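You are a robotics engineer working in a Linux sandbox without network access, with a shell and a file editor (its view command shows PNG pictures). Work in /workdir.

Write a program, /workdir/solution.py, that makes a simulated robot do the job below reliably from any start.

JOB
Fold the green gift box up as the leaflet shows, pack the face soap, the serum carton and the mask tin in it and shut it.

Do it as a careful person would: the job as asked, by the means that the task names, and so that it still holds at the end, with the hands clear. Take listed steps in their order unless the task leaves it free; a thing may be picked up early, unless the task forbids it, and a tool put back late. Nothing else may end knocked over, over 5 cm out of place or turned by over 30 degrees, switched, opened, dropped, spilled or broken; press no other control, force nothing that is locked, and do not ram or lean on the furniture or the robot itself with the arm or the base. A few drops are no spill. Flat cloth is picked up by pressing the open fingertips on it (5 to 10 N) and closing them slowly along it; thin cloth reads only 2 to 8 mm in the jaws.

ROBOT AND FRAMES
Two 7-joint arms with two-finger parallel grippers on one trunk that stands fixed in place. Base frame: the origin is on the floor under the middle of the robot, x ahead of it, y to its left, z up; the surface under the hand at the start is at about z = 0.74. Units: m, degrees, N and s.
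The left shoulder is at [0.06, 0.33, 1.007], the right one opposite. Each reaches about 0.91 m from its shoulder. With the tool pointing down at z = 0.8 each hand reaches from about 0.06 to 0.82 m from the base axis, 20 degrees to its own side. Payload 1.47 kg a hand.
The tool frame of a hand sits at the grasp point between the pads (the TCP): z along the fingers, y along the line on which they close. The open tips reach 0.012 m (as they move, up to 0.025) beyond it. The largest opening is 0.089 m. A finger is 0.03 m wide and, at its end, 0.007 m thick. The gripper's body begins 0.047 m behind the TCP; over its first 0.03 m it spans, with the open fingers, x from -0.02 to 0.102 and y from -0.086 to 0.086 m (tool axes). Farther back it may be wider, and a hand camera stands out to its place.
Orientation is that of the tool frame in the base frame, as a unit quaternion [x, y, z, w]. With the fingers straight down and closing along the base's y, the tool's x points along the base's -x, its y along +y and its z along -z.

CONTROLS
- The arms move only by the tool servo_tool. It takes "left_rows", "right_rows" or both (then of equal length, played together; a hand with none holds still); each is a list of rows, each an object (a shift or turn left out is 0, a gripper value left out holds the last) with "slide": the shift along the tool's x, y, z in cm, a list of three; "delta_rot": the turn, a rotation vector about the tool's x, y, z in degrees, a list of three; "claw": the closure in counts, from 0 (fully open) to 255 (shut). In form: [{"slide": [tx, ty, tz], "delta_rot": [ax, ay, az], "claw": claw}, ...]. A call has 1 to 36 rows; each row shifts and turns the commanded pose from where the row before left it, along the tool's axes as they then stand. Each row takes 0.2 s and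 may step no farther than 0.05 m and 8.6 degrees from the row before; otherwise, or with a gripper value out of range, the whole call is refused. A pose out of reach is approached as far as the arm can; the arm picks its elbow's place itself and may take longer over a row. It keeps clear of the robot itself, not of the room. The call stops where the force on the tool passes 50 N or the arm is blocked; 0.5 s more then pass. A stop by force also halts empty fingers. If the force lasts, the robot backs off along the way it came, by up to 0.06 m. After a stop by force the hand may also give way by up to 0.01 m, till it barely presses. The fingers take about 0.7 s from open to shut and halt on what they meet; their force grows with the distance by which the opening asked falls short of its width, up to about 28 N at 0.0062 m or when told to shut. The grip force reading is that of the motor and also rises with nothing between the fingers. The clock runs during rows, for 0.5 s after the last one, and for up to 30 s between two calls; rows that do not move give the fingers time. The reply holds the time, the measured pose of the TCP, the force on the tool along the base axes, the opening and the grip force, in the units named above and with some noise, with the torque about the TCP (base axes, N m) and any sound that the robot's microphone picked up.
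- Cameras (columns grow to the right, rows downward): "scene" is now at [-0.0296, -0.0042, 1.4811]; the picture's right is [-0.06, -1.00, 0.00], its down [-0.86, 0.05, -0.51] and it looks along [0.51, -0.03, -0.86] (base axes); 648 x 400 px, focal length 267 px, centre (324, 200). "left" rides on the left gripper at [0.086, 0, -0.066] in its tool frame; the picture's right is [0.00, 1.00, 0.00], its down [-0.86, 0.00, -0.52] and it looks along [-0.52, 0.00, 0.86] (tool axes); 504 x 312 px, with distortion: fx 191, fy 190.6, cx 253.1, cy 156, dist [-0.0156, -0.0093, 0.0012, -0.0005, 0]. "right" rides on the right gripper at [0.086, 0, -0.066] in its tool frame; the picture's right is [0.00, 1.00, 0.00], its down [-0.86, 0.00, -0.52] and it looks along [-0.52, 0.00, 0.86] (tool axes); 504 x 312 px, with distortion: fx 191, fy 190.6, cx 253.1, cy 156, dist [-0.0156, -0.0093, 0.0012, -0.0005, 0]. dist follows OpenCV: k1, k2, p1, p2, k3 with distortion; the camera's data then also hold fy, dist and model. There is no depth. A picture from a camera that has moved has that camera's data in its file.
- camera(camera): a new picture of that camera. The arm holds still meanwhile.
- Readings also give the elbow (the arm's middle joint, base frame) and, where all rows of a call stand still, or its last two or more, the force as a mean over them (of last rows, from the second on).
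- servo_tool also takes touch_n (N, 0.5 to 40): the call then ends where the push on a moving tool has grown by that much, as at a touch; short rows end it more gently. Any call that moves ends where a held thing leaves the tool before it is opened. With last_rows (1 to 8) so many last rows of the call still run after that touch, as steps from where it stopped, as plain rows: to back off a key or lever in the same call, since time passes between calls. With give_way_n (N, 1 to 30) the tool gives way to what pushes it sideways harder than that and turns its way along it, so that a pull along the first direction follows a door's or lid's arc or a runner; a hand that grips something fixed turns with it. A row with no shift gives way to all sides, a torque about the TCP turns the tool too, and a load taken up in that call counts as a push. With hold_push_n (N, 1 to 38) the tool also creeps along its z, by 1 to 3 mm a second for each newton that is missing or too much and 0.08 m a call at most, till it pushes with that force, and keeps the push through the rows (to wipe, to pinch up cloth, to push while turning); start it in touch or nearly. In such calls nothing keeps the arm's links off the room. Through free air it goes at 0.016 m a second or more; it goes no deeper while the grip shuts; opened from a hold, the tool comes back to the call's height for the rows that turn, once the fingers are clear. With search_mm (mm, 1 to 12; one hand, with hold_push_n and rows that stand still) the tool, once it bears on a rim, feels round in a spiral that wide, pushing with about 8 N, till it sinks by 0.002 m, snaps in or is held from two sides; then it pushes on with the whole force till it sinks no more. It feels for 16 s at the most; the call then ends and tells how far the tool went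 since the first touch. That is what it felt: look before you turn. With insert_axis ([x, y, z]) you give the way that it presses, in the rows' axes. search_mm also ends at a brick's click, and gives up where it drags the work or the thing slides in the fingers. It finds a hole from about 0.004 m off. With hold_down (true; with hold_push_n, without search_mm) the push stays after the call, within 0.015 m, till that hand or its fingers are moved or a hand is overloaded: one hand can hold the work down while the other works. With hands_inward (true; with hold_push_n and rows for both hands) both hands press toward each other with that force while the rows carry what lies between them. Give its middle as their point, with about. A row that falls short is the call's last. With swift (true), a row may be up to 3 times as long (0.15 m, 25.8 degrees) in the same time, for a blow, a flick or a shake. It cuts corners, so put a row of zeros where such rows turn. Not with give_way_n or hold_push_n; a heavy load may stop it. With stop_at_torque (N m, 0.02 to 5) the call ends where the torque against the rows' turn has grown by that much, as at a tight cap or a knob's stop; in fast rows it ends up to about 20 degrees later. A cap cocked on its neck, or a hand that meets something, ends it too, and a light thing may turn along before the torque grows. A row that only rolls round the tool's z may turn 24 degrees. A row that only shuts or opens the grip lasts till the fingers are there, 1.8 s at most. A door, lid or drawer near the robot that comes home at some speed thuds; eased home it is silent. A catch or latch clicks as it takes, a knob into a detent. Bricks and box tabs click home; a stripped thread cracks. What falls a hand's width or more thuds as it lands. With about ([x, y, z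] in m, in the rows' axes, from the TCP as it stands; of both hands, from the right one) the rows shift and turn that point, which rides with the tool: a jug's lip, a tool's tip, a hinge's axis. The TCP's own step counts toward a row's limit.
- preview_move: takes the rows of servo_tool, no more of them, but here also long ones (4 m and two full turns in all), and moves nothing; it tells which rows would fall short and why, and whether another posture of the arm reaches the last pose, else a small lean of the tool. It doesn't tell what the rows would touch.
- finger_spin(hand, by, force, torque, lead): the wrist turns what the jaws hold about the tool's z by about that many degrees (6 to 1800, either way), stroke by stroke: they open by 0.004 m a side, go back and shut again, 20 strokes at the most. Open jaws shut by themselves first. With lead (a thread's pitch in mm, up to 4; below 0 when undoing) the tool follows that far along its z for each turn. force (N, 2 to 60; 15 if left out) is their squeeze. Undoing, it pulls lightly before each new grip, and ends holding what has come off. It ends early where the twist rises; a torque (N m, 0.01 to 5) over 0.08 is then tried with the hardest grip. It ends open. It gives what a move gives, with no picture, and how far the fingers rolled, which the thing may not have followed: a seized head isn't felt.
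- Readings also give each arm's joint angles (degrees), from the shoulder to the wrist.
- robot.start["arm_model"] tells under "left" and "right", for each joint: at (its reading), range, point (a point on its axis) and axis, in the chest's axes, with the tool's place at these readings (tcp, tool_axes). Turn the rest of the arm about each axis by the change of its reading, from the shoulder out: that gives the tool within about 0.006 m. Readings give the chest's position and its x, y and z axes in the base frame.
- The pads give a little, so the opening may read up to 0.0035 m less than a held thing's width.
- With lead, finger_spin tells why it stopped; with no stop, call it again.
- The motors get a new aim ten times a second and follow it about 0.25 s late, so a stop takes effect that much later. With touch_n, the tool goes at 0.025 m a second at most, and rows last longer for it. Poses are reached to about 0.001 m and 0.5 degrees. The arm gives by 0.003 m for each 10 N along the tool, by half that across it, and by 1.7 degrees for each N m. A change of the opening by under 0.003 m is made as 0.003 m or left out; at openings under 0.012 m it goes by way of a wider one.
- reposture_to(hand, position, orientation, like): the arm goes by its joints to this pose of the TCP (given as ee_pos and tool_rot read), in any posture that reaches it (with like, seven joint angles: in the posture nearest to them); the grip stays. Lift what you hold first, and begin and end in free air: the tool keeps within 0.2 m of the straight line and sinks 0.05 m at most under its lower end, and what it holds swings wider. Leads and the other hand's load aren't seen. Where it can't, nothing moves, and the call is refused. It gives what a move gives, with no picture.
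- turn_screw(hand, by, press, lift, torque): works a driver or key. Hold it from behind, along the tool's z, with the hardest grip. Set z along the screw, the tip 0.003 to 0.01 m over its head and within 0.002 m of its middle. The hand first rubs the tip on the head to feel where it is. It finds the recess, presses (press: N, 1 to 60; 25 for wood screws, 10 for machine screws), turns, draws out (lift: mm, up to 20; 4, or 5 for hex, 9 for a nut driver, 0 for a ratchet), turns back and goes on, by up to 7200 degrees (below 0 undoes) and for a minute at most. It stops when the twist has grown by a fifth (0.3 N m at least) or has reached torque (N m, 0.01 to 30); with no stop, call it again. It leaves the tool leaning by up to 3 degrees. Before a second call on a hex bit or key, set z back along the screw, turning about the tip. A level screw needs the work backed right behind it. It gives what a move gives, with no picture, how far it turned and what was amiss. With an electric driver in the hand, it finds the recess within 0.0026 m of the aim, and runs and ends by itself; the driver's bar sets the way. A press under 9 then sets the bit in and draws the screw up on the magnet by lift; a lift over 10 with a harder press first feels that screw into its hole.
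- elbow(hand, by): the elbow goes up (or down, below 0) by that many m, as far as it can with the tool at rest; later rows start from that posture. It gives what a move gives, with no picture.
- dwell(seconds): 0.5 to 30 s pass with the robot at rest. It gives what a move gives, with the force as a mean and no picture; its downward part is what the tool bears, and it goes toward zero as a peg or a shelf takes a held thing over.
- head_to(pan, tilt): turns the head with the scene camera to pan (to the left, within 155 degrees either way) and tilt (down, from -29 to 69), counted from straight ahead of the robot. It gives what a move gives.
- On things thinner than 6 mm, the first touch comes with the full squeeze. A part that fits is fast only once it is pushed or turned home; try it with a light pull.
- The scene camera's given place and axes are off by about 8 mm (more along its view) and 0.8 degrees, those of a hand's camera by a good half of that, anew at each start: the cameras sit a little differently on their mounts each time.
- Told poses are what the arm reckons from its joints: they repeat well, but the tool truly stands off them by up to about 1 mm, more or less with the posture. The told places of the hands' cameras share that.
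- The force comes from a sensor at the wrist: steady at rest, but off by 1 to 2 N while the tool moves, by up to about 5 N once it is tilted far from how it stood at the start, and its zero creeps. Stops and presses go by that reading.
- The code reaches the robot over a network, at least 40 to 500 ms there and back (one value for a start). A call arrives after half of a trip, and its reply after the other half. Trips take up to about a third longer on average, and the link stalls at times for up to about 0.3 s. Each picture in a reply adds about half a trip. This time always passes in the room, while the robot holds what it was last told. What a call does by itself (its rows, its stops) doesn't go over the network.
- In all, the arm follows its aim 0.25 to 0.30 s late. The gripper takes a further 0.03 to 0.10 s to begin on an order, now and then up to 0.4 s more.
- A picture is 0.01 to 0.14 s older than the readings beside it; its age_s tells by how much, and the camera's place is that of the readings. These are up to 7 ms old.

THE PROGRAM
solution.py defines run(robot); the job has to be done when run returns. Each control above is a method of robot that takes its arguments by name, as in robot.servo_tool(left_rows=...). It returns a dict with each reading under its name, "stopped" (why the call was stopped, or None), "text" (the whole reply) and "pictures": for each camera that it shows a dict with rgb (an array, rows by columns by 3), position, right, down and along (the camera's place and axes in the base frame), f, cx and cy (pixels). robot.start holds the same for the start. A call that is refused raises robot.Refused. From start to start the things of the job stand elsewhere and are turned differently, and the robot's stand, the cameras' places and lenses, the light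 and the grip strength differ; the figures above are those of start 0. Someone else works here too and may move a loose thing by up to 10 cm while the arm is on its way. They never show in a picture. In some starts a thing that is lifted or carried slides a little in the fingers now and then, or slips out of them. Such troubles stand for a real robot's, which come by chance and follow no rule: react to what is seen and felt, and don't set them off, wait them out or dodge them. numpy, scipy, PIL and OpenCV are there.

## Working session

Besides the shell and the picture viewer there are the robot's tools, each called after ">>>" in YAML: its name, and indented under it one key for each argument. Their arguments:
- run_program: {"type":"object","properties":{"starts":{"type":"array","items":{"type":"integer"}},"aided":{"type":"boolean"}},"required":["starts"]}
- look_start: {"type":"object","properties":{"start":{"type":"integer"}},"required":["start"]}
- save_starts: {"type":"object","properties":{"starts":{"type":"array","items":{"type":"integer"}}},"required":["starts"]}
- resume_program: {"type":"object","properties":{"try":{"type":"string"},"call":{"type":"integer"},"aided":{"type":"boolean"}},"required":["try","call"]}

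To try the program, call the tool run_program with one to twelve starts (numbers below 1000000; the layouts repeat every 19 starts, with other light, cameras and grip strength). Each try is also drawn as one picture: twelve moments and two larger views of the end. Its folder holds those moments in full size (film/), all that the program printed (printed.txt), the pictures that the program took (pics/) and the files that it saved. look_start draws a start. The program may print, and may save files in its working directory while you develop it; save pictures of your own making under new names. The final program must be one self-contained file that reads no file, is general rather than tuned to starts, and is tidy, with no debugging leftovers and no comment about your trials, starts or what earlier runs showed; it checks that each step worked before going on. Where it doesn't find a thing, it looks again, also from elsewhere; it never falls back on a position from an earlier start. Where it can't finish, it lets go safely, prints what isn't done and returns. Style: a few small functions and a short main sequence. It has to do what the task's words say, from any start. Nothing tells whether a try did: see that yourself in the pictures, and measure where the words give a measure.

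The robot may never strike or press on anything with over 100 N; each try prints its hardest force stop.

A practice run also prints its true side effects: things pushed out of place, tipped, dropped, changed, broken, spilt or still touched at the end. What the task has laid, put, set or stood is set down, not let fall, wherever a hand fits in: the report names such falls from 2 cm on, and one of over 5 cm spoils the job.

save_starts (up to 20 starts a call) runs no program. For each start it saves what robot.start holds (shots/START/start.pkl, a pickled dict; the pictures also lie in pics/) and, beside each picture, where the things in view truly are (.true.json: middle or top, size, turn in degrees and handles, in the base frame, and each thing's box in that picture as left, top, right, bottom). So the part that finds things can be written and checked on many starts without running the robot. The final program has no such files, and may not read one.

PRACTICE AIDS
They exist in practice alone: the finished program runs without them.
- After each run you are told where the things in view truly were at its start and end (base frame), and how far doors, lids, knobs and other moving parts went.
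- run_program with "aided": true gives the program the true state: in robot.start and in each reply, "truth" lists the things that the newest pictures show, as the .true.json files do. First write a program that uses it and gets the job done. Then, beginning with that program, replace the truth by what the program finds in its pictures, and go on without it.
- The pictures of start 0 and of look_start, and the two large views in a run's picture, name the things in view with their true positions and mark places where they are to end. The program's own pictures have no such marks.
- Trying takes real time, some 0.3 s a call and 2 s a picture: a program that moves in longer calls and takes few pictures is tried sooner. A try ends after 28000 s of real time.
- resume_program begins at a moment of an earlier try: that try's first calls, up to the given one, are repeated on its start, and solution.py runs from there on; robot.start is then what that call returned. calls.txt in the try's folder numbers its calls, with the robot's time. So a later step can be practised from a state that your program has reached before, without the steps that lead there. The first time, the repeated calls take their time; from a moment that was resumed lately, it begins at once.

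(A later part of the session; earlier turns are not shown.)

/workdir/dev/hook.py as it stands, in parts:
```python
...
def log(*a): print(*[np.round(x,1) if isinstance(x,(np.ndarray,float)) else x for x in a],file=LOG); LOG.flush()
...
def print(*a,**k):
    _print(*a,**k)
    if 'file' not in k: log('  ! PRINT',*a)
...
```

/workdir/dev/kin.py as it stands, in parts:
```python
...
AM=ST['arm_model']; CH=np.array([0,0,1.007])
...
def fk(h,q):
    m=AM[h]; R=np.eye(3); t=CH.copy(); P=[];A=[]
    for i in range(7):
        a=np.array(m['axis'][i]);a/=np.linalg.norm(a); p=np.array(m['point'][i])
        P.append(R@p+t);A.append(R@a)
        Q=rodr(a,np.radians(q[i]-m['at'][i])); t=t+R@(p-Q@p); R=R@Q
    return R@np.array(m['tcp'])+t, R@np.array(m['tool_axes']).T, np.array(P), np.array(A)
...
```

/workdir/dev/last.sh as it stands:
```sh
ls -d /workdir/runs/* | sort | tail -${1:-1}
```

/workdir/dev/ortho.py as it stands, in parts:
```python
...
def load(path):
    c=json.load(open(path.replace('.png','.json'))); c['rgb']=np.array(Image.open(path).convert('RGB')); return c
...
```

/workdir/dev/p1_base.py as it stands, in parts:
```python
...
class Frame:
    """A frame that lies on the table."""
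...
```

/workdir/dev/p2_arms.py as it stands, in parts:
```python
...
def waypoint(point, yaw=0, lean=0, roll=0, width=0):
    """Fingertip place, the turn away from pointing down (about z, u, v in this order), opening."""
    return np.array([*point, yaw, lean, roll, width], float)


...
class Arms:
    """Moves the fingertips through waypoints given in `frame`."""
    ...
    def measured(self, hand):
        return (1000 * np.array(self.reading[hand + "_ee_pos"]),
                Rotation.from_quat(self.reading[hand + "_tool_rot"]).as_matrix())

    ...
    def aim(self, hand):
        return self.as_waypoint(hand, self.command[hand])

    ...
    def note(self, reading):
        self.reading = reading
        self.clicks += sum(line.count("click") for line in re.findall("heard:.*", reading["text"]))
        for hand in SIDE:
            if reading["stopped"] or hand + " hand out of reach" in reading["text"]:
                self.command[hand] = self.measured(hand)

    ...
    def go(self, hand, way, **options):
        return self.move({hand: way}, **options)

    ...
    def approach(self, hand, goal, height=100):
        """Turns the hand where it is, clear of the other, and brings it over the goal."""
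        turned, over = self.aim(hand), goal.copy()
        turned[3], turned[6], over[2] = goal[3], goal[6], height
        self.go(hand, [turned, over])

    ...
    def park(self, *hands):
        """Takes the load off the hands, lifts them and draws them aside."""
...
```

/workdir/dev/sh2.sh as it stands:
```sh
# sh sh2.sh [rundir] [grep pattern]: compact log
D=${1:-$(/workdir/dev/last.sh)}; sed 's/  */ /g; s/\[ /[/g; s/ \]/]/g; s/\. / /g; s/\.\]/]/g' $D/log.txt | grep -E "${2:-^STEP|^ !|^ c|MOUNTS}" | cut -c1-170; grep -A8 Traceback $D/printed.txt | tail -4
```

```bash
cd /workdir; cat dev/st1_ok034.py | head -150; cat dev/kin.py; ls runs | tail -5
```

```text
DRY=globals().get('DRY',False)
def give(R,F): return R@(V(0.68,0.68,0.3)*(R.T@V(*F)))
def rebox(b,cam='scene'):
    b.T.pop('green gift box',None)
    b.cam(cam); T=b.T
    if 'green gift box' in T:
        g=T['green gift box']
        ax=[np.array(T[n]['axis'])*s for n,s in (('back wall',1),('front wall',-1),('lid',1)) if n in T]
        yaw=np.degrees(np.arctan2(*np.mean(ax,0)[1::-1])) if ax else g['yaw']
        b.frame(*g['centre'][:2],np.clip(yaw,g['yaw']-.5,g['yaw']+.5))
def hold(b,h,u,v,R,w=0,push=(0,0,-30),via=()):
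    low=3+15.5*abs(R[2,0])+(w/2+5)*abs(R[2,1])
    b.go(h,list(via)+[((u,v,100),R,w)]+[((u,v,low+5),R,w)]*3)
    zero=b.force(h)
    b.go(h,[(V(u,v,low)+give(R,(0,0,push[2]*0.8*(not DRY))),R,w)]*3,step=6)
    b.held=(h,low,zero)
    lean_on(b,push)
def lean_on(b,push):
    h,low,zero=b.held
    for _ in range(3):
        miss=V(*push)+b.force(h)-zero
        if DRY or np.abs(miss).max()<2.5: break
        b.nudge(h,give(b.aim(h)[1],miss))
def unhold(b,z=100,then=()):
    h,low,zero=b.held
    (u,v,_),_,_=b.at(h); _,R,w=b.aim(h)
    b.go(h,[((u,v,low),R,w),((u,v,low+4),R,w),((u,v,z),R,w)]+list(then))
def lift(b,h,edge,out,L,R,path,push=18,via=()):
    """edge: (u,v) of the flap's free edge, out: unit (u,v) pointing away from the hinge"""
    out=V(*out,0); H=V(*edge,0)-out*L
    def corner(Q): return Q[:,0]*np.sign(Q[:,0]@out)*15.5+Z*5*abs(Q[2,1])
    def F(s,z,Q=R): return H+out*s+Z*z+corner(Q),Q,0
    def at():
        t,Q,_=b.at(h); p=t-corner(Q)-H; return V(p@out,p[2])
    b.go(h,list(via)+[F(L+8,80)]+[F(L+8,5)]*3)
    zero=b.force(h); z=0.0
    for _ in range(4):
        z-=1.5; b.go(h,[F(L+8,z)]*3)
        up=(b.force(h)-zero)[2]
        if DRY or up>1: break
    z+=(up-2.5)*0.3
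    c=push*0.7
    b.go(h,[F(L+8,z)]+[F(L-c,z)]*3,step=4)
    for _ in range(3):
        miss=push-(b.force(h)-zero)@out
        if DRY or miss<2: break
        c+=0.8*miss; b.go(h,[F(L-c,z)]*3,step=4)
    d=0 if DRY else at()[0]-L; H=H+out*d; c+=d
    log('  engaged',at(),'d',d,'c',c,'z',z)
    b.go(h,[F(L*cs(a)[0]-c*k,z+L*cs(a)[1]) for a,k in path])
    log('  lifted',at(),b.force(h)-zero)
    return F,at
ARC=[(4,1),(8,1),(13,1),(18,1),(24,0.9),(30,0.7),(36,0.5)]
def side(b,h,s,v,via=()):
    F,at=lift(b,h,(147.5*s,v),(s,0),51,rot(Y,-4*s)@DOWN,ARC,via=via)
    Qe=rot(X,-25*np.sign(v))@DOWN; Q=rot(Y,20*s)@Qe
    Qm=rot(Y,8*s)@rot(X,-12*np.sign(v))@DOWN
    b.go(h,[F(20,35,Qm),F(0,37,Q),F(-15,34,Q)],step=8)
    b.go(h,[F(-30,30,Qe),F(-40,17,Qe),F(-44,8,Qe),F(-44,8,Qe),F(-30,34,Qe),F(-10,40,Qe),F(-30,30,Qe)]+[F(-44,8,Qe)]*2,step=12); log(at(),b.force(h))
    b.r.dwell(seconds=4); b.n+=1
    b.go(h,[F(-38,35,Qe),F(-10,55,Q),F(20,70,Q),F(20,110,Q)],step=20)
    rebox(b)
def ear(b,h,su,sv,via=()):
    def P(a,d,z,roll=0): return (su*(96.5-a),sv*(83.2+d),z),rot(Y,-roll*su)@rot(X,-25*sv)@DOWN,0
    b.go(h,list(via)+[P(-68,45,100,16),P(-68,45,14,16)])
    b.go(h,[P(-20,48,14,6),P(0,45,14),P(25,32,14),P(42,5,14),P(46,-20,14),P(42,-33,14),P(32,-37,14),P(32,-37,14)],step=15)
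    b.r.dwell(seconds=1.5); b.n+=1
    b.cam('scene')
    b.go(h,[P(46,-25,14),P(44,0,14),P(42,25,14),P(42,35,90)],step=25)
    rebox(b)
def raise_front(b,via=()):
    F,at=lift(b,'right',(0,-195),(0,-1),57,RR(-4),ARC,via=via)
    way=[F(30,35,RR(5)),F(15,38,RR(15))]
    way+=[((0,v,z),rot(X,l)@DOWN,0) for v,z,l in ((-112,62,30),(-97,76,30),(-72,80,28),(-55,70,22),(-47,54,15),(-47,42,15),(-50,33,15))]
    b.go('right',way,step=15)
    b.cam('right')
    b.go('right',[((0,v,z),rot(X,l)@DOWN,0) for v,z,l in ((-45,55,15),(-50,85,25),(-90,115,35),(-170,110,45))],step=20)
    rebox(b)
def jaw(C,w,lean,u=-35):
    c,s=cs(lean); return V(u,C[0]-w/2*c,C[1]-w/2*s),rot(X,lean)@DOWN,w
def twice(way): return [p for p in way for _ in (0,1)]
def roll_front(b):
    b.go('right',[jaw((-150,100),50,50),jaw((-135,66),50,50)])
    b.go('right',[jaw(C,50,l) for C,l in (((-116,72),50),((-100,77),50),((-83,78),50),((-68,76),50),((-56,70),50),((-53,60),45),((-51,51),41))],step=10)
    b.cam('right')
    way=[]
    for w in (46.5,43,39.5,36,32.5,29,25.5,22,18.5):
        l=np.interp(w,[18,22.4,28.5,37.3,47.4],[0,10,20,30,40]); c,s=cs(l)
        way+=[jaw((-88.5+w*c,18+w*s),w,l)]*2
    b.go('right',way)
    b.cam('right')
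    Q=DOWN; u=-35
    b.go('right',[((u,-83,16),Q,0)]*6); b.cam('right')
    P=rot(Z,40)@rot(Y,35)@RL(0)
    unhold(b,then=[((50,20,130),P,0),((45,-81,100),P,0),((45,-81,68),P,0)])
    b.go('right',[((u,-82.5,16),Q,13)]*3); b.cam('right')
    b.go('left',[((45,-81,47),P,0)]*3,step=5); b.cam('right')
    for w in (0,13,0):
        b.go('right',[((u,-82.5,16),Q,w)]*3); b.cam('right')
        b.nudge('left',V(0,0,-2))
    b.go('left',[((45,-81,100),P,0)]); b.cam('right')
    b.go('right',[((u,-83,16),Q,30)]*3+[((u,-83.2,100),Q,30)])
    rebox(b)
import numpy as np, pickle
from scipy.spatial.transform import Rotation as Rot
ST=pickle.load(open('/workdir/shots/0/start.pkl','rb'))
AM=ST['arm_model']; CH=np.array([0,0,1.007])
def rodr(a,t):
    K=np.array([[0,-a[2],a[1]],[a[2],0,-a[0]],[-a[1],a[0],0]]); return np.eye(3)+np.sin(t)*K+(1-np.cos(t))*K@K
def fk(h,q):
    m=AM[h]; R=np.eye(3); t=CH.copy(); P=[];A=[]
    for i in range(7):
        a=np.array(m['axis'][i]);a/=np.linalg.norm(a); p=np.array(m['point'][i])
        P.append(R@p+t);A.append(R@a)
        Q=rodr(a,np.radians(q[i]-m['at'][i])); t=t+R@(p-Q@p); R=R@Q
    return R@np.array(m['tcp'])+t, R@np.array(m['tool_axes']).T, np.array(P), np.array(A)
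def ik(h,p,R,q0,it=60,null=None):
    q=np.array(q0,float); rg=np.array(AM[h]['range'])
    for _ in range(it):
        pp,RR,P,A=fk(h,q)
        e=np.r_[p-pp,0.2*Rot.from_matrix(R@RR.T).as_rotvec()]
        if np.linalg.norm(e)<2e-4: break
        J=np.vstack([np.cross(A,pp-P).T,0.2*A.T])
        dq=J.T@np.linalg.solve(J@J.T+1e-4*np.eye(6),e)
        g=np.radians(np.clip(rg[:,0]+25-q,0,None)-np.clip(q-rg[:,1]+25,0,None))*0.3
        dq+=g-np.linalg.pinv(J)@(J@g)
        dq*=min(1,0.3/np.abs(dq).max())
        q=np.clip(q+np.degrees(dq),rg[:,0]+1,rg[:,1]-1)
    return q,np.linalg.norm(e)
if __name__=='__main__':
    print(fk('right',[169.8,-59.6,-124.8,90.2,-54.6,60.4,-119.3])[:2])
    for h in AM:
        p,R,P,A=fk(h,[0]*7); print(h,np.round(p,3),np.round(R,2)); print(np.round(P,3),np.round(A,2))
042_start0
043_start0
044_start10
045_start0
046_start0
```

```bash
cd /workdir; sh dev/sh2.sh runs/046_start0 "^STEP|^ m" | awk '/^STEP/{print; next} {printf "%s %s q", $2,$3; for(i=NF-6;i<=NF;i++) printf " %s",$i; print ""}' | head -130; python3 - <<'E'
import pickle
s=pickle.load(open('shots/0/start.pkl','rb'))
import json
for h in ('left','right'):
    print(h, s['arm_model'][h])
E
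```

```text
STEP finding the blank 0
2 L q 67 -60 -66 134 -39 77 -155
2 R q 78 -59 -64 138 -40 72 -141
3 L q 67 -58 -66 134 -38 76 -156
4 R q 74 -52 -63 138 -34 68 -146
6 L q 97 -38 -77 144 -39 48 -130
7 L q 110 -34 -97 146 -45 35 -129
8 L q 118 -34 -106 146 -50 30 -126
9 L q 102 -30 -76 140 -38 53 -126
10 L q 75 -51 -65 142 -41 66 -142
10 R q 136 -17 -93 125 -15 49 -127
13 L q 58 -32 -54 144 -22 56 -68
13 R q 146 -4 -105 126 2 47 -51
16 L q 41 -24 -38 145 -8 53 10
16 R q 149 -3 -109 126 3 47 37
19 L q 46 -16 -80 119 -3 71 -30
19 R q 152 22 -132 133 35 61 1
21 L q 43 -17 -76 120 -4 72 -29
21 R q 151 27 -131 135 38 63 0
STEP squaring the blank 22
23 L q 66 -63 -80 142 -51 68 -157
23 R q 175 -58 -105 101 -59 56 -92
25 L q 71 -63 -96 143 -63 58 -155
25 R q 175 -73 -104 101 -77 57 -87
26 L q 73 -62 -96 147 -65 55 -150
26 R q 168 -73 -103 109 -80 56 -85
27 L q 66 -63 -78 146 -52 66 -152
27 R q 165 -67 -94 108 -71 63 -87
29 L q 62 -67 -70 120 -45 92 -170
29 R q 110 -75 -63 135 -56 82 -108
STEP folding the near side 30
31 L q 88 -41 -83 151 -12 30 -73
33 L q 88 -41 -83 152 -12 30 -73
34 L q 107 -41 -107 152 -15 16 -78
35 L q 108 -42 -109 152 -16 15 -79
36 L q 108 -42 -109 153 -16 13 -80
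37 L q 108 -42 -109 153 -16 13 -79
38 L q 108 -42 -109 153 -16 13 -79
40 R q 175 -60 -90 117 -59 75 -71
41 R q 175 -60 -89 117 -59 75 -71
42 R q 175 -62 -90 117 -61 76 -69
43 R q 175 -64 -90 117 -63 76 -69
44 R q 175 -66 -90 117 -65 77 -68
45 R q 175 -68 -89 118 -67 77 -67
46 R q 175 -72 -89 117 -70 80 -66
47 R q 175 -81 -89 116 -79 85 -66
48 R q 175 -89 -89 113 -85 88 -70
49 R q 175 -89 -89 112 -85 88 -71
50 L q 52 -44 -73 123 -28 78 -95
50 R q 119 -91 -59 133 -65 97 -100
51 L q 88 -41 -83 152 -13 30 -72
53 L q 88 -41 -83 152 -13 30 -72
54 L q 107 -41 -107 152 -15 16 -78
55 L q 108 -42 -109 152 -16 15 -79
56 L q 108 -42 -109 153 -17 13 -80
57 L q 108 -42 -109 153 -17 13 -79
58 L q 108 -42 -109 153 -17 12 -79
60 R q 104 13 -37 120 15 50 -121
61 R q 99 25 -31 123 27 39 -130
62 R q 101 26 -32 123 29 38 -132
63 R q 98 27 -31 121 29 40 -134
64 R q 98 24 -33 120 25 43 -132
65 R q 100 26 -32 122 28 39 -132
66 R q 98 24 -34 120 25 43 -132
67 R q 77 18 -8 145 23 -15 -138
68 R q 21 24 35 136 16 3 -143
70 R q 117 12 -44 149 19 -7 -128
71 L q 52 -45 -73 123 -28 78 -95
71 R q 173 22 -153 139 28 59 -175
STEP folding the far side 72
73 R q 105 26 -60 124 82 42 -101
75 R q 105 26 -60 124 82 42 -101
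76 R q 97 38 -51 122 98 44 -113
77 R q 96 38 -50 122 100 45 -115
78 R q 95 38 -50 122 100 46 -116
79 R q 95 38 -50 122 100 46 -117
81 L q 133 -51 -100 110 -57 67 -125
82 L q 138 -57 -110 112 -67 59 -120
83 L q 138 -58 -111 112 -68 58 -120
84 L q 135 -56 -110 116 -70 56 -117
85 L q 132 -53 -106 117 -66 59 -118
86 L q 137 -57 -110 113 -68 58 -119
87 L q 132 -54 -105 118 -66 59 -118
88 L q 121 -71 -102 113 -43 66 -136
89 L q 108 -65 -102 135 -62 42 -130
91 L q 126 -69 -100 104 -39 72 -138
92 L q 61 -68 -69 121 -46 92 -170
92 R q 144 32 -129 137 42 68 -97
STEP folding the near back ear 93
94 R q 162 -22 -115 134 24 12 -72
96 R q 162 -22 -115 134 24 12 -72
97 R q 173 -36 -127 134 17 0 -74
98 R q 173 -38 -127 134 17 -1 -74
99 R q 173 -38 -127 134 16 -1 -74
100 R q 173 -38 -127 134 16 -2 -74
102 L q 49 -76 -68 166 -36 78 -144
103 L q 54 -66 -91 168 -54 64 -147
104 L q 83 -65 -98 162 -74 42 -124
106 L q 63 -71 -77 160 -51 60 -143
107 L q 60 -68 -69 121 -45 92 -170
107 R q 73 -29 -46 139 -9 53 -56
STEP folding the far back ear 108
109 R q 163 -22 -116 134 24 12 -72
111 R q 163 -22 -115 134 24 12 -72
112 R q 173 -36 -127 134 18 0 -74
113 R q 173 -37 -128 134 17 0 -74
114 R q 173 -38 -127 134 17 -1 -75
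115 R q 173 -38 -127 134 17 -2 -75
117 L q 94 -72 -91 129 -66 49 -144
118 L q 98 -75 -104 128 -77 41 -143
119 L q 103 -71 -100 137 -68 48 -129
121 L q 86 -70 -86 139 -54 60 -141
122 L q 61 -70 -68 121 -46 93 -169
122 R q 73 -29 -46 139 -9 54 -55
STEP folding the near front ear 123
124 L q 77 -47 -80 154 -19 35 -72
126 L q 77 -47 -80 155 -19 35 -72
127 L q 94 -44 -104 155 -25 20 -76
128 L q 96 -45 -106 155 -26 19 -77
129 L q 96 -45 -107 155 -26 19 -77
131 R q 120 -36 -75 154 -14 27 -118
132 R q 146 -33 -106 156 -15 10 -125
133 R q 175 -33 -129 135 -44 7 -100
135 R q 131 -33 -92 145 -38 21 -111
136 L q 52 -48 -72 124 -31 80 -92
136 R q 95 -48 -62 137 -34 62 -125
STEP folding the far front ear 137
138 L q 77 -48 -81 154 -21 35 -71
140 L q 77 -48 -81 154 -21 35 -71
141 L q 94 -44 -104 155 -25 20 -77
left {'at': [123.58, -36.93, -91.79, 101.98, -37.71, 79.44, -140.45], 'range': [[-175.0, 175.0], [-116.0, 118.0], [-175.0, 175.0], [-3.0, 181.0], [-175.0, 175.0], [-95.0, 178.0], [-175.0, 175.0]], 'point': [[0.06, 0.33, 0.0], [0.06, 0.33, 0.0], [0.1574, 0.4767, 0.2342], [0.2018, 0.4487, 0.2332], [0.5006, 0.2643, 0.2304], [0.5006, 0.2643, 0.2304], [0.5593, 0.2161, 0.1333]], 'axis': [[0.0, 0.0, -1.0], [0.8331, -0.5532, 0.0], [-0.3324, -0.5006, -0.7993], [0.4159, 0.6829, -0.6006], [-0.7591, 0.6244, 0.1843], [0.6353, 0.7722, 0.0007], [0.0003, -0.0012, 1.0]], 'slides': [False, False, False, False, False, False, False], 'tcp': [0.5592, 0.2163, -0.0165], 'tool_axes': [[-1.0, -0.0018, 0.0003], [-0.0018, 1.0, 0.0012], [-0.0003, 0.0012, -1.0]]}
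right {'at': [91.39, -42.02, -61.94, 118.27, -36.37, 85.67, -139.76], 'range': [[-175.0, 175.0], [-116.0, 118.0], [-175.0, 175.0], [-3.0, 181.0], [-175.0, 175.0], [-95.0, 178.0], [-175.0, 175.0]], 'point': [[0.06, -0.33, 0.0], [0.06, -0.33, 0.0], [0.0648, -0.5261, 0.2177], [0.1106, -0.5066, 0.2342], [0.4047, -0.3182, 0.2709], [0.4047, -0.3182, 0.2709], [0.4629, -0.2692, 0.174]], 'axis': [[0.0, 0.0, 1.0], [-0.9997, -0.0243, 0.0], [0.0163, -0.6692, 0.7429], [-0.4862, 0.644, 0.5907], [0.7617, 0.6436, -0.0746], [-0.6454, 0.7638, -0.0009], [0.0013, -0.0001, -1.0]], 'slides': [False, False, False, False, False, False, False], 'tcp': [0.4631, -0.2692, 0.0242], 'tool_axes': [[-1.0, 0.0007, -0.0013], [0.0007, 1.0, -0.0001], [0.0013, -0.0001, -1.0]]}
```

```bash
cd /workdir; cat > dev/x1.py <<'E'
def run(robot):
    arms=Arms(robot,Frame(420,150,740,0)); L=open('log.txt','w')
    def q(h): return [int(a) for a in arms.reading[h+'_joint angles']]
    arms.park()
    P={'right':[((-170,-25),0,0,4),((-50,-25),0,25,0),None,((0,-52),-90,35,0),None,((-164,-128),0,25,16),((-60,-50),0,25,0),None,((0,-210),-90,4,0),((0,-112),0,30,0),((0,-170),0,45,0),((-35,-150),0,50,0),((-35,-83),0,0,0),None,((-150,75),-180,8,0),((-60,75),-180,20,0),None],
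       'left':[((12,10),90,-35,0),None,((170,25),0,0,-4),((50,25),0,-25,0),None,((-164,128),0,-25,16),None,((0,100),0,-60,0),((0,-100),0,-25,0),None]}
    for h in P:
      for like in ([90,-35,-60,120,-30,75,-140],[-90,45,115,135,-30,70,-140],[10,-20,0,135,0,60,-150]):
        arms.park(h); w=arms.aim(h); w[3]=0; arms.go(h,[w])
        try: arms.note(robot.reposture_to(hand=h,position=arms.reading[h+'_ee_pos'],orientation=arms.reading[h+'_tool_rot'],like=like)); arms.command[h]=arms.measured(h)
        except robot.Refused as e: print('refused',e,file=L)
        print(h,like,'->',q(h),file=L)
        for p in P[h]:
            if p is None: arms.park(h); print('   park',q(h),file=L); continue
            arms.approach(h,waypoint((*p[0],0),*p[1:]),60)
            print('  ',p,q(h),'REACH' if 'out of reach' in arms.reading['text'] else '',file=L)
E
cat dev/p1_base.py dev/p2_arms.py dev/x1.py > solution.py
```

```text
(no output)
```

>>> run_program:
  starts: [0]
  aided: true

```text
start 0: the program ran to its end; ended at 339 s after 100 calls; force stops 0; side effects: none; picture: runs/047_start0/film.png
truly, at the start (base frame, m): green gift box middle [0.404, 0.169, 0.741], turned 0.0 degrees; face soap middle [0.313, -0.203, 0.754], turned -78.0 degrees; green gift box inside top [0.404, 0.171, 0.743], turned 0.0 degrees; serum carton middle [0.398, -0.194, 0.755], turned -89.0 degrees; mask tin middle [0.482, -0.184, 0.754], turned -84.0 degrees; gift box leaflet middle [0.73, 0.128, 0.873], turned -95.0 degrees; green gift box right side middle [0.526, 0.168, 0.741], turned to 0.0 degrees (shut 90.0, open 0.0); green gift box right back ear middle [0.527, 0.28, 0.741], turned to 0.0 degrees (shut 90.0, open 0.0); green gift box right front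 ear middle [0.525, 0.056, 0.741], turned to -0.0 degrees (shut 90.0, open 0.0); green gift box back wall middle [0.405, 0.281, 0.741], turned to -0.0 degrees (shut 90.0, open 0.0); white goods tray middle [0.398, -0.194, 0.745], turned -84.0 degrees; green gift box right lid wing middle [0.518, 0.391, 0.741], turned to 0.0 degrees (shut 90.0, open 0.0); green gift box front wall middle [0.403, 0.057, 0.741], turned to -0.0 degrees (shut 90.0, open 0.0); green gift box lid middle [0.406, 0.388, 0.741], turned to 0.0 degrees (shut 90.0, open 0.0); green gift box wall top middle [0.403, 0.028, 0.741], turned to -0.0 degrees (shut 90.0, open 0.0); towel middle [0.622, -0.438, 0.761], its own corners [[0.533, -0.406, 0.743], [0.656, -0.481, 0.743], [0.767, -0.458, 0.743], [0.54, -0.37, 0.743]], 26% lying open
truly, at the end (base frame, m): green gift box middle [0.404, 0.169, 0.741], turned 0.0 degrees; face soap middle [0.313, -0.203, 0.754], turned -78.0 degrees; green gift box inside top [0.404, 0.171, 0.743], turned 0.0 degrees; serum carton middle [0.398, -0.194, 0.755], turned -89.0 degrees; mask tin middle [0.482, -0.184, 0.754], turned -84.0 degrees; green gift box lid flap middle [0.407, 0.491, 0.741], turned to 0.0 degrees (shut 90.0, open 0.0); white goods tray middle [0.398, -0.194, 0.745], turned -84.0 degrees; green gift box inner wall middle [0.403, -0.001, 0.741], turned to -0.0 degrees (shut 90.0, open 0.0); green gift box lid middle [0.406, 0.388, 0.741], turned to 0.0 degrees (shut 90.0, open 0.0); green gift box wall top middle [0.403, 0.028, 0.741], turned to -0.0 degrees (shut 90.0, open 0.0); green gift box right lid wing middle [0.518, 0.391, 0.741], turned to 0.0 degrees (shut 90.0, open 0.0); green gift box front wall middle [0.403, 0.057, 0.741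], turned to -0.0 degrees (shut 90.0, open 0.0); green gift box left lid wing middle [0.294, 0.392, 0.741], turned to 0.0 degrees (shut 90.0, open 0.0); green gift box right front ear middle [0.525, 0.056, 0.741], turned to -0.0 degrees (shut 90.0, open 0.0); green gift box left front ear middle [0.281, 0.057, 0.741], turned to -0.0 degrees (shut 90.0, open 0.0); green gift box back wall middle [0.405, 0.281, 0.741], turned to -0.0 degrees (shut 90.0, open 0.0)
truly, parts that move: green gift box right side turns from 90 (shut) to 0 (open) degrees: 0 at the start, 0 to 0 on the way, 0 at the end; green gift box right back ear turns from 90 (shut) to 0 (open) degrees: 0 at the start, 0 to 0 on the way, 0 at the end; green gift box right front ear turns from 90 (shut) to 0 (open) degrees: -0 at the start, -0 to -0 on the way, -0 at the end; green gift box back wall turns from 90 (shut) to 0 (open) degrees: -0 at the start, -0 to -0 on the way, -0 at the end; green gift box right lid wing turns from 90 (shut) to 0 (open) degrees: 0 at the start, 0 to 0 on the way, 0 at the end; green gift box front wall turns from 90 (shut) to 0 (open) degrees: -0 at the start, -0 to -0 on the way, -0 at the end; green gift box lid turns from 90 (shut) to 0 (open) degrees: 0 at the start, 0 to 0 on the way, 0 at the end; green gift box wall top turns from 90 (shut) to 0 (open) degrees: -0 at the start, -0 to -0 on the way, -0 at the end
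```

```bash
cd /workdir; cat $(dev/last.sh)/log.txt | tr -d ' '
```

```text
right[90,-35,-60,120,-30,75,-140]->[99,-43,-67,135,-32,59,-128]
((-170,-25),0,0,4)[106,22,-42,119,25,48,-132]
((-50,-25),0,25,0)[83,20,-30,124,59,28,-175]
park[69,-22,-44,136,-2,52,-151]
((0,-52),-90,35,0)[64,20,-20,124,76,31,-109]
park[54,-18,-30,136,5,53,-67]
((-164,-128),0,25,16)[101,-1,-51,148,52,33,-171]
((-60,-50),0,25,0)[75,15,-22,130,56,24,-175]
park[61,-19,-36,136,2,53,-156]
((0,-210),-90,4,0)[50,8,-14,134,9,36,-61]
((0,-112),0,30,0)[-8,19,49,135,34,15,-174]
((0,-170),0,45,0)[-51,44,75,147,9,5,-175]
((-35,-150),0,50,0)[-52,51,75,153,0,-2,-170]
((-35,-83),0,0,0)[12,24,41,116,-22,46,-113]
park[-9,-17,28,135,27,58,-175]
((-150,75),-180,8,0)[-62,-46,119,102,54,55,34]
((-60,75),-180,20,0)[-75,-45,124,102,68,48,16]
park[-38,-27,53,133,40,65,-6]
right[-90,45,115,135,-30,70,-140]->[-82,43,114,134,-31,60,-129]
((-170,-25),0,0,4)[11,30,58,119,-29,49,-93]
((-50,-25),0,25,0)[-9,34,58,128,-34,18,-108]
park[-82,43,115,134,-31,60,-129]
((0,-52),-90,35,0)[-11,32,56,131,12,7,-66]
park[-100,27,127,135,-9,54,-55]
((-164,-128),0,25,16)[-45,37,87,152,-21,22,-117]
((-60,-50),0,25,0)[-13,30,61,133,-28,15,-113]
park[-84,41,116,134,-27,59,-131]
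((0,-210),-90,4,0)[-89,-13,124,133,23,38,-71]
((0,-112),0,30,0)[-136,-10,175,133,39,27,-174]REACH
((0,-170),0,45,0)[-136,-10,175,133,39,27,-174]REACH
((-35,-150),0,50,0)[-136,-10,175,134,41,27,-175]REACH
((-35,-83),0,0,0)[-103,-21,152,117,13,44,-138]
park[-113,21,138,136,0,53,-154]
((-150,75),-180,8,0)[-85,-31,150,105,26,41,50]
((-60,75),-180,20,0)[-95,-33,152,105,44,34,27]
park[-106,23,132,135,-4,53,29]
right[10,-20,0,135,0,60,-150]->[22,-15,0,135,16,55,-167]
((-170,-25),0,0,4)[43,18,22,120,-4,44,-110]
((-50,-25),0,25,0)[19,20,34,129,17,15,-146]
park[1,-16,18,135,22,57,-171]
((0,-52),-90,35,0)[5,24,42,128,46,13,-91]
park[-7,-17,27,135,26,58,-84]
((-164,-128),0,25,16)[20,0,29,148,54,35,-172]
((-60,-50),0,25,0)[26,14,26,133,33,16,-159]
park[11,-15,9,135,20,56,-169]
((0,-210),-90,4,0)[5,9,30,134,-1,35,-53]
((0,-112),0,30,0)[-20,24,59,136,13,13,-159]
((0,-170),0,45,0)[-52,45,74,147,0,5,-168]
((-35,-150),0,50,0)[-52,52,72,153,-10,-2,-162]
((-35,-83),0,0,0)[10,25,42,116,-23,46,-112]
park[-11,-17,31,134,27,58,-175]
((-150,75),-180,8,0)[-61,-48,118,102,56,56,34]
((-60,75),-180,20,0)[-74,-47,123,102,69,49,15]
park[-40,-28,55,133,41,66,-6]
left[90,-35,-60,120,-30,75,-140]->[65,-65,-73,118,-46,89,-171]
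((12,10),90,-35,0)[100,-42,-97,148,-16,25,-74]
park[57,-44,-77,119,-28,78,-95]
((170,25),0,0,-4)[136,-57,-104,107,-64,66,-124]
((50,25),0,-25,0)[104,-67,-94,136,-60,51,-130]
park[67,-69,-71,116,-48,93,-170]
((-164,128),0,-25,16)[57,-75,-81,163,-48,75,-142]
park[68,-70,-71,115,-49,95,-169]
((0,100),0,-60,0)[71,-100,-103,139,-50,61,-163]
((0,-100),0,-25,0)[121,-73,-93,137,-74,51,-105]
park[71,-79,-67,115,-54,101,-164]
left[-90,45,115,135,-30,70,-140]->[-114,64,107,117,-44,90,-172]
((12,10),90,-35,0)[-79,42,82,148,-17,25,-74]
park[-121,44,102,119,-28,78,-95]
((170,25),0,0,-4)[-43,55,74,107,-63,65,-125]
((50,25),0,-25,0)[-75,66,85,136,-59,50,-131]
park[-113,68,108,117,-47,93,-169]
((-164,128),0,-25,16)[-122,74,97,163,-47,74,-143]
park[-112,71,109,116,-49,95,-168]
((0,100),0,-60,0)[-107,99,76,139,-50,61,-163]
((0,-100),0,-25,0)[-57,71,86,137,-72,49,-106]
park[-109,77,112,115,-53,100,-165]
left[10,-20,0,135,0,60,-150]->[64,-61,-73,117,-42,88,-174]
((12,10),90,-35,0)[100,-40,-97,148,-12,24,-77]
park[57,-42,-77,119,-27,77,-97]
((170,25),0,0,-4)[135,-58,-102,107,-65,67,-123]
((50,25),0,-25,0)[104,-69,-93,135,-61,52,-129]
park[67,-71,-70,116,-49,94,-168]
((-164,128),0,-25,16)[58,-77,-82,162,-49,76,-141]
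park[68,-73,-69,116,-50,96,-167]
((0,100),0,-60,0)[71,-102,-103,139,-52,63,-161]
((0,-100),0,-25,0)[121,-76,-92,137,-76,54,-105]
park[72,-81,-66,115,-56,103,-163]
```

```bash
cd /workdir; cat dev/dry2.py; cat dev/last.sh
```

```text
"""python3 dry2.py starts... : kinematic check of ../solution.py from the squared pose on"""
import sys,os,pickle,numpy as np
import dry
from multiprocessing import Pool
GOAL={0:(400,150,20),1:(415,230,95),2:(520,185,50),3:(415,150,20),4:(465,235,85),5:(410,220,75),6:(420,150,20),7:(465,150,20),8:(400,165,30),9:(460,150,20),10:(420,150,20),11:(415,185,50),12:(420,195,60),13:(420,215,75),14:(420,285,145),15:(420,150,20),16:(420,150,20),17:(370,225,80),18:(425,255,120)}
src=open('/workdir/solution.py').read(); os.chdir('/workdir/tmp')
def one(i):
    g={'DRY':True}; exec(src,g); f=dry.Fake(i); Frame=g['Frame']
    def force(s,h):
        L=sys._getframe(1).f_locals
        if 'unloaded' not in L: return np.zeros(3)
        return L['out']*18+[0,0,2.5] if 'out' in L else -L['push']
    g['Arms'].force=force; g['Workplace'].is_folded=lambda *a:True
    g['free_place']=lambda *a: Frame(GOAL[i][0],GOAL[i][2],740,0)
    w=g['Workplace'](g['Spy'](f)); w.arms.frame=Frame(*GOAL[i][:2],740,0); w.arms.clicks=2; w.arms.width=lambda h:3
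    w.arms.park(); names={}
    for st in g['_steps']():
        if st[1].__name__ in ('survey','square_blank') or (os.environ.get('ONLY') and not any(k in st[0] for k in os.environ['ONLY'].split(',')+['to the tray'])): continue
        n=f.n; st[1](w,*st[2:]); w.arms.park()
        for k in range(n+1,f.n+1): names[k]=(''.join(x[0] for x in st[0].split() if x!='the'),k-n)
    by={}
    for (n,k),v in f.bad.items():
        if 'pole' in k or n not in names: continue
        by.setdefault((names[n][0],k),[]).append((names[n][1],v))
    return f'{i} '+'; '.join(f"{s}:{k} {min(v for n,v in l):.0f}@{','.join(str(n) for n,v in l[:3])}" for (s,k),l in by.items() if min(v for n,v in l)<(10 if i else 15) and (not i or not k.startswith("L") or "col" in k))[:600]
with Pool(2) as p: print('\n'.join(p.map(one,list(map(int,sys.argv[1:])))))
ls -d /workdir/runs/* | sort | tail -${1:-1}
```

```bash
cd /workdir; cat dev/dry.py; nproc
```

```text
"""kinematic dry run: python3 dry.py prog.py starts..."""
import sys, json, pickle, os, numpy as np
sys.path.insert(0,'/workdir/dev')
from model import *
from scipy.spatial.transform import Rotation as Rot
BP=np.load('/workdir/dev/boxposes.npy')
S=np.array([(0,0,1),(0,0,-1)]+[(np.cos(a)*c,np.sin(a)*c,z) for z,c in((-.7,.714),(0,1),(.7,.714)) for a in np.linspace(0,6.283,8,endpoint=False)])
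def Rz(a): return Rot.from_euler('z',a,degrees=True).as_matrix()
class Fake:
    Refused=RuntimeError
    def __init__(s,i):
        st=pickle.load(open(f'/workdir/shots/{i}/start.pkl','rb')); s.i=i
        s.p={h:np.array(st[h+'_ee_pos']) for h in AM}; s.R={h:Rot.from_quat(st[h+'_tool_rot']).as_matrix() for h in AM}
        s.q={h:np.array(st[h+'_joint angles']) for h in AM}; s.w={h:.0887 for h in AM}
        s.T={}
        for c in ('scene','left','right'):
            for t in json.load(open(f'/workdir/shots/{i}/pics/000_{c}.true.json'))['things']: s.T[t['name']]=t
        s.obs={}
        lf=LEAF.get(i)
        if lf is not None:
            s.obs['leaflet']=np.array([(x,y,z) for x in(-.21,.21) for y,z in((-.096,0),(.096,0),(.06,.265))])@Rz(lf[2]).T+[lf[0],lf[1],.74]
        t=s.T.get('white goods tray',{'centre':s.T['serum carton']['centre'],'yaw':s.T['mask tin']['yaw']})
        s.obs['tray']=boxpts((-.08,.08),(-.14,.14),(0,.026))@Rz(t['yaw']).T+[*t['centre'][:2],.74]
        s.obs['pole']=boxpts((-.13,-.07),(-.03,.03),(.7,1.5))
        s.n=0; s.bad={}; s.start=s.reply(); s.start['pictures']=st['pictures']; s.tag=''
    def reply(s,stopped=None):
        r={'time':0,'stopped':stopped,'text':'','truth':list(s.T.values()),'pictures':{c:None for c in('scene','left','right')}}
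        for h in AM:
            r.update({h+'_ee_pos':s.p[h].copy(),h+'_tool_rot':Rot.from_matrix(s.R[h]).as_quat(),h+'_ft_force':[0,0,0],h+'_width':s.w[h],h+'_joint angles':s.q[h]})
        return r
    def flag(s,k,v):
        k=(s.n,k); s.bad[k]=min(s.bad.get(k,1e9),v)
    def check(s,moved):
        H={h:hand_world(s.p[h],s.R[h],s.w[h]) for h in AM}
        for h in AM:
            top=s.p[h]-s.R[h][:,2]*0.372; H[h]['wrist']=top+S*0.05; sh=np.array([.06,.33 if h=='left' else -.33,1.007]); H[h]['col']=np.vstack([sh+S*.065,sh-[0,0,.27]+S*.065])
            d=top-sh; ax=-s.R[h][:,2]; r=np.hypot(d@ax,np.linalg.norm(d-ax*(d@ax))-0.076)
            if r>0.64: s.flag(h[0]+'-far',(0.649-r)*1000)
            if np.linalg.norm(d)<0.22: s.flag(h[0]+'-near',np.linalg.norm(d)*1000)
        def near(A,B,m):
            if np.any(A.min(0)>B.max(0)+m) or np.any(B.min(0)>A.max(0)+m): return 1
            return dist(A,B)
        for ka,A in H['left'].items():
            for kb,B in H['right'].items():
                d=near(A,B,.015)
                if d<.015: s.flag(f'L{ka.strip("-1")}-R{kb.strip("-1")}',d*1000)
        for h in moved:
            for ka,A in H[h].items():
                if ka=='col': continue
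                if not ka.startswith('fing') and A[:,2].min()<.748: s.flag(h[0]+ka+'-table',(A[:,2].min()-.74)*1000)
                for kb,B in s.obs.items():
                    if kb=='tray' and ka.startswith('fing') and s.w[h]>.02: continue
                    d=near(A,B,.02)
                    if d<.02: s.flag(f'{h[0]}{ka.strip("-1")}-{kb}',d*1000)
                if ka in('neck','wrist','cam','body'):
                    for kb in('col',):
                        d=near(A,H[h][kb],.01)
                        if d<.01: s.flag(f'{h[0]}{ka}-own{kb}',d*1000)
    def servo_tool(s,left_rows=None,right_rows=None,touch_n=None,**kw):
        s.n+=1; rows={h:r for h,r in(('left',left_rows),('right',right_rows)) if r}
        for i in range(max(map(len,rows.values()))):
            for h,rr in rows.items():
                r=rr[i]; sl=np.array(r.get('slide',[0,0,0]))/100
                assert np.linalg.norm(sl)<=.05 and np.linalg.norm(r.get('delta_rot',[0]))<=8.6
                s.p[h]=s.p[h]+s.R[h]@sl; s.R[h]=s.R[h]@Rot.from_rotvec(r.get('delta_rot',[0,0,0]),degrees=True).as_matrix()
                if 'claw' in r: s.w[h]=.0887*(1-r['claw']/255)
                if touch_n:
                    z=min(v[:,2].min() for v in hand_world(s.p[h],s.R[h],s.w[h]).values())
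                    if z<.74: s.p[h][2]+=.74-z; return s.reply('touch')
            s.check(rows)
        return s.reply()
    def camera(s,camera): s.n+=1; return s.reply()
    def dwell(s,seconds): s.n+=1; return s.reply()
    def head_to(s,**k): s.n+=1; return s.reply()
LEAF={int(k):v for k,v in json.load(open('/workdir/dev/leaf.json')).items()}
if __name__=='__main__':
    os.chdir('/workdir/tmp'); src=open(sys.argv[1]).read()
    for i in map(int,sys.argv[2:]):
        g={'DRY':True}; exec(src,g); f=Fake(i); g['run'](f)
        by={}
        for (n,k),v in f.bad.items(): by.setdefault(k,[]).append((n,v))
        print(i,'; '.join(f"{k} {min(v for n,v in l):.0f} @{','.join(str(n) for n,v in l)}" for k,l in by.items()))
2
```

```bash
cd /workdir/dev; cat > iksim.py <<'E'
import numpy as np
from kin import fk, AM, Rot
def follow(h,q,p,R,W=np.ones(7),k=0.0,m=25,its=6):
    """local IK step to (p,R) [m], min-norm with clamps"""
    q=np.array(q,float); rg=np.array(AM[h]['range'])
    for it in range(its):
        pp,RR,P,A=fk(h,q)
        e=np.r_[p-pp,0.3*Rot.from_matrix(R@RR.T).as_rotvec()]
        if np.linalg.norm(e)<3e-4: break
        J=np.vstack([np.cross(A,pp-P).T,0.3*A.T]); w=W.copy()
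        for _ in range(3):
            Jw=J*w; S=np.linalg.inv(Jw@J.T+2e-5*np.eye(6)); dq=Jw.T@S@e
            if k:
                g=np.radians(np.clip(rg[:,0]+m-q,0,None)-np.clip(q-rg[:,1]+m,0,None))*k*(w>0)
                dq+=g-Jw.T@S@(J@g)
            dq*=min(1,0.25/np.abs(dq).max())
            n=q+np.degrees(dq); hit=((n<rg[:,0])&(q<=rg[:,0]+1e-6))|((n>rg[:,1])&(q>=rg[:,1]-1e-6))
            if not (hit&(w>0)).any(): break
            w=w*~hit
        q=np.clip(n,rg[:,0],rg[:,1])
    pp,RR,P,A=fk(h,q)
    return q,np.linalg.norm(np.r_[p-pp,0.3*Rot.from_matrix(R@RR.T).as_rotvec()])
if __name__=='__main__':
    import re,sys,pickle
    g={}; exec(open('p1_base.py').read()+open('p2_arms.py').read(),g); exec(open('x1.py').read().replace("open('log.txt','w')","open('/dev/null','w')"),g)
    real=[list(map(int,re.findall(r'\[([-\d, ]+)\]',l)[-1].split(','))) for l in open('../runs/047_start0/log.txt')]
    st=pickle.load(open('/workdir/shots/0/start.pkl','rb'))
    class F:
        Refused=RuntimeError
        def __init__(s):
            s.p={h:np.array(st[h+'_ee_pos']) for h in AM}; s.R={h:Rot.from_quat(st[h+'_tool_rot']).as_matrix() for h in AM}; s.start=s.reply(); s.seg=[]; s.cur=[]
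        def reply(s):
            r={'stopped':None,'text':''}
            for h in AM: r.update({h+'_ee_pos':s.p[h].copy(),h+'_tool_rot':Rot.from_matrix(s.R[h]).as_quat(),h+'_width':.0887,h+'_joint angles':[0]*7})
            return r
        def reposture_to(s,hand,**k): s.seg.append((hand,None)); return s.reply()
        def servo_tool(s,left_rows=None,right_rows=None):
            for h,rr in (('left',left_rows),('right',right_rows)):
                if not rr: continue
                L=[]
                for r in rr:
                    s.p[h]=s.p[h]+s.R[h]@np.array(r['slide'])/100; s.R[h]=s.R[h]@Rot.from_rotvec(r['delta_rot'],degrees=True).as_matrix(); L.append((s.p[h],s.R[h]))
                s.seg.append((h,L))
            return s.reply()
    f=F(); marks=[]
    g['print']=lambda *a,**k: marks.append(len(f.seg)-1)
    g['run'](f)
    def test(W,k,m,show=False):
        E=[]
        for i in range(1,len(real)):
            h,L=f.seg[marks[i]]
            if L is None: continue
            q=real[i-1]
            for hh,L in f.seg[marks[i-1]+1:marks[i]+1]:
                for p,R in L: q,e=follow(h,q,p,R,W,k,m)
            E.append(np.abs(q-real[i]).max())
            if show: print(h[0],real[i],np.round(q-real[i]).astype(int))
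        return np.round([np.mean(E),np.median(E),np.max(E)],1)
    for W in (np.ones(7),np.array([.5,.5,.7,.7,1,1,1]),np.array([.2,.2,.5,.5,1,1,1]),np.array([1,1,1,1,.5,.5,.5])):
        for k,m in ((0,0),(.02,30),(.1,30)): print(W,k,m,test(W,k,m))
E
python3 iksim.py
```

```text
[1. 1. 1. 1. 1. 1. 1.] 0 0 [  6.2   1.3 123.8]
[1. 1. 1. 1. 1. 1. 1.] 0.02 30 [  6.2   1.3 123.5]
[1. 1. 1. 1. 1. 1. 1.] 0.1 30 [  6.7   2.  122.1]
[0.5 0.5 0.7 0.7 1.  1.  1. ] 0 0 [ 11.6   3.3 115.1]
[0.5 0.5 0.7 0.7 1.  1.  1. ] 0.02 30 [ 11.5   3.4 114.9]
[0.5 0.5 0.7 0.7 1.  1.  1. ] 0.1 30 [ 11.5   3.9 114. ]
[0.2 0.2 0.5 0.5 1.  1.  1. ] 0 0 [ 15.9   5.8 105.7]
[0.2 0.2 0.5 0.5 1.  1.  1. ] 0.02 30 [ 15.9   5.9 105.6]
[0.2 0.2 0.5 0.5 1.  1.  1. ] 0.1 30 [ 15.6   6.1 105.1]
[1.  1.  1.  1.  0.5 0.5 0.5] 0 0 [ 10.1   4.6 135.9]
[1.  1.  1.  1.  0.5 0.5 0.5] 0.02 30 [ 10.1   4.6 135.3]
[1.  1.  1.  1.  0.5 0.5 0.5] 0.1 30 [ 10.3   5.3 133. ]
```

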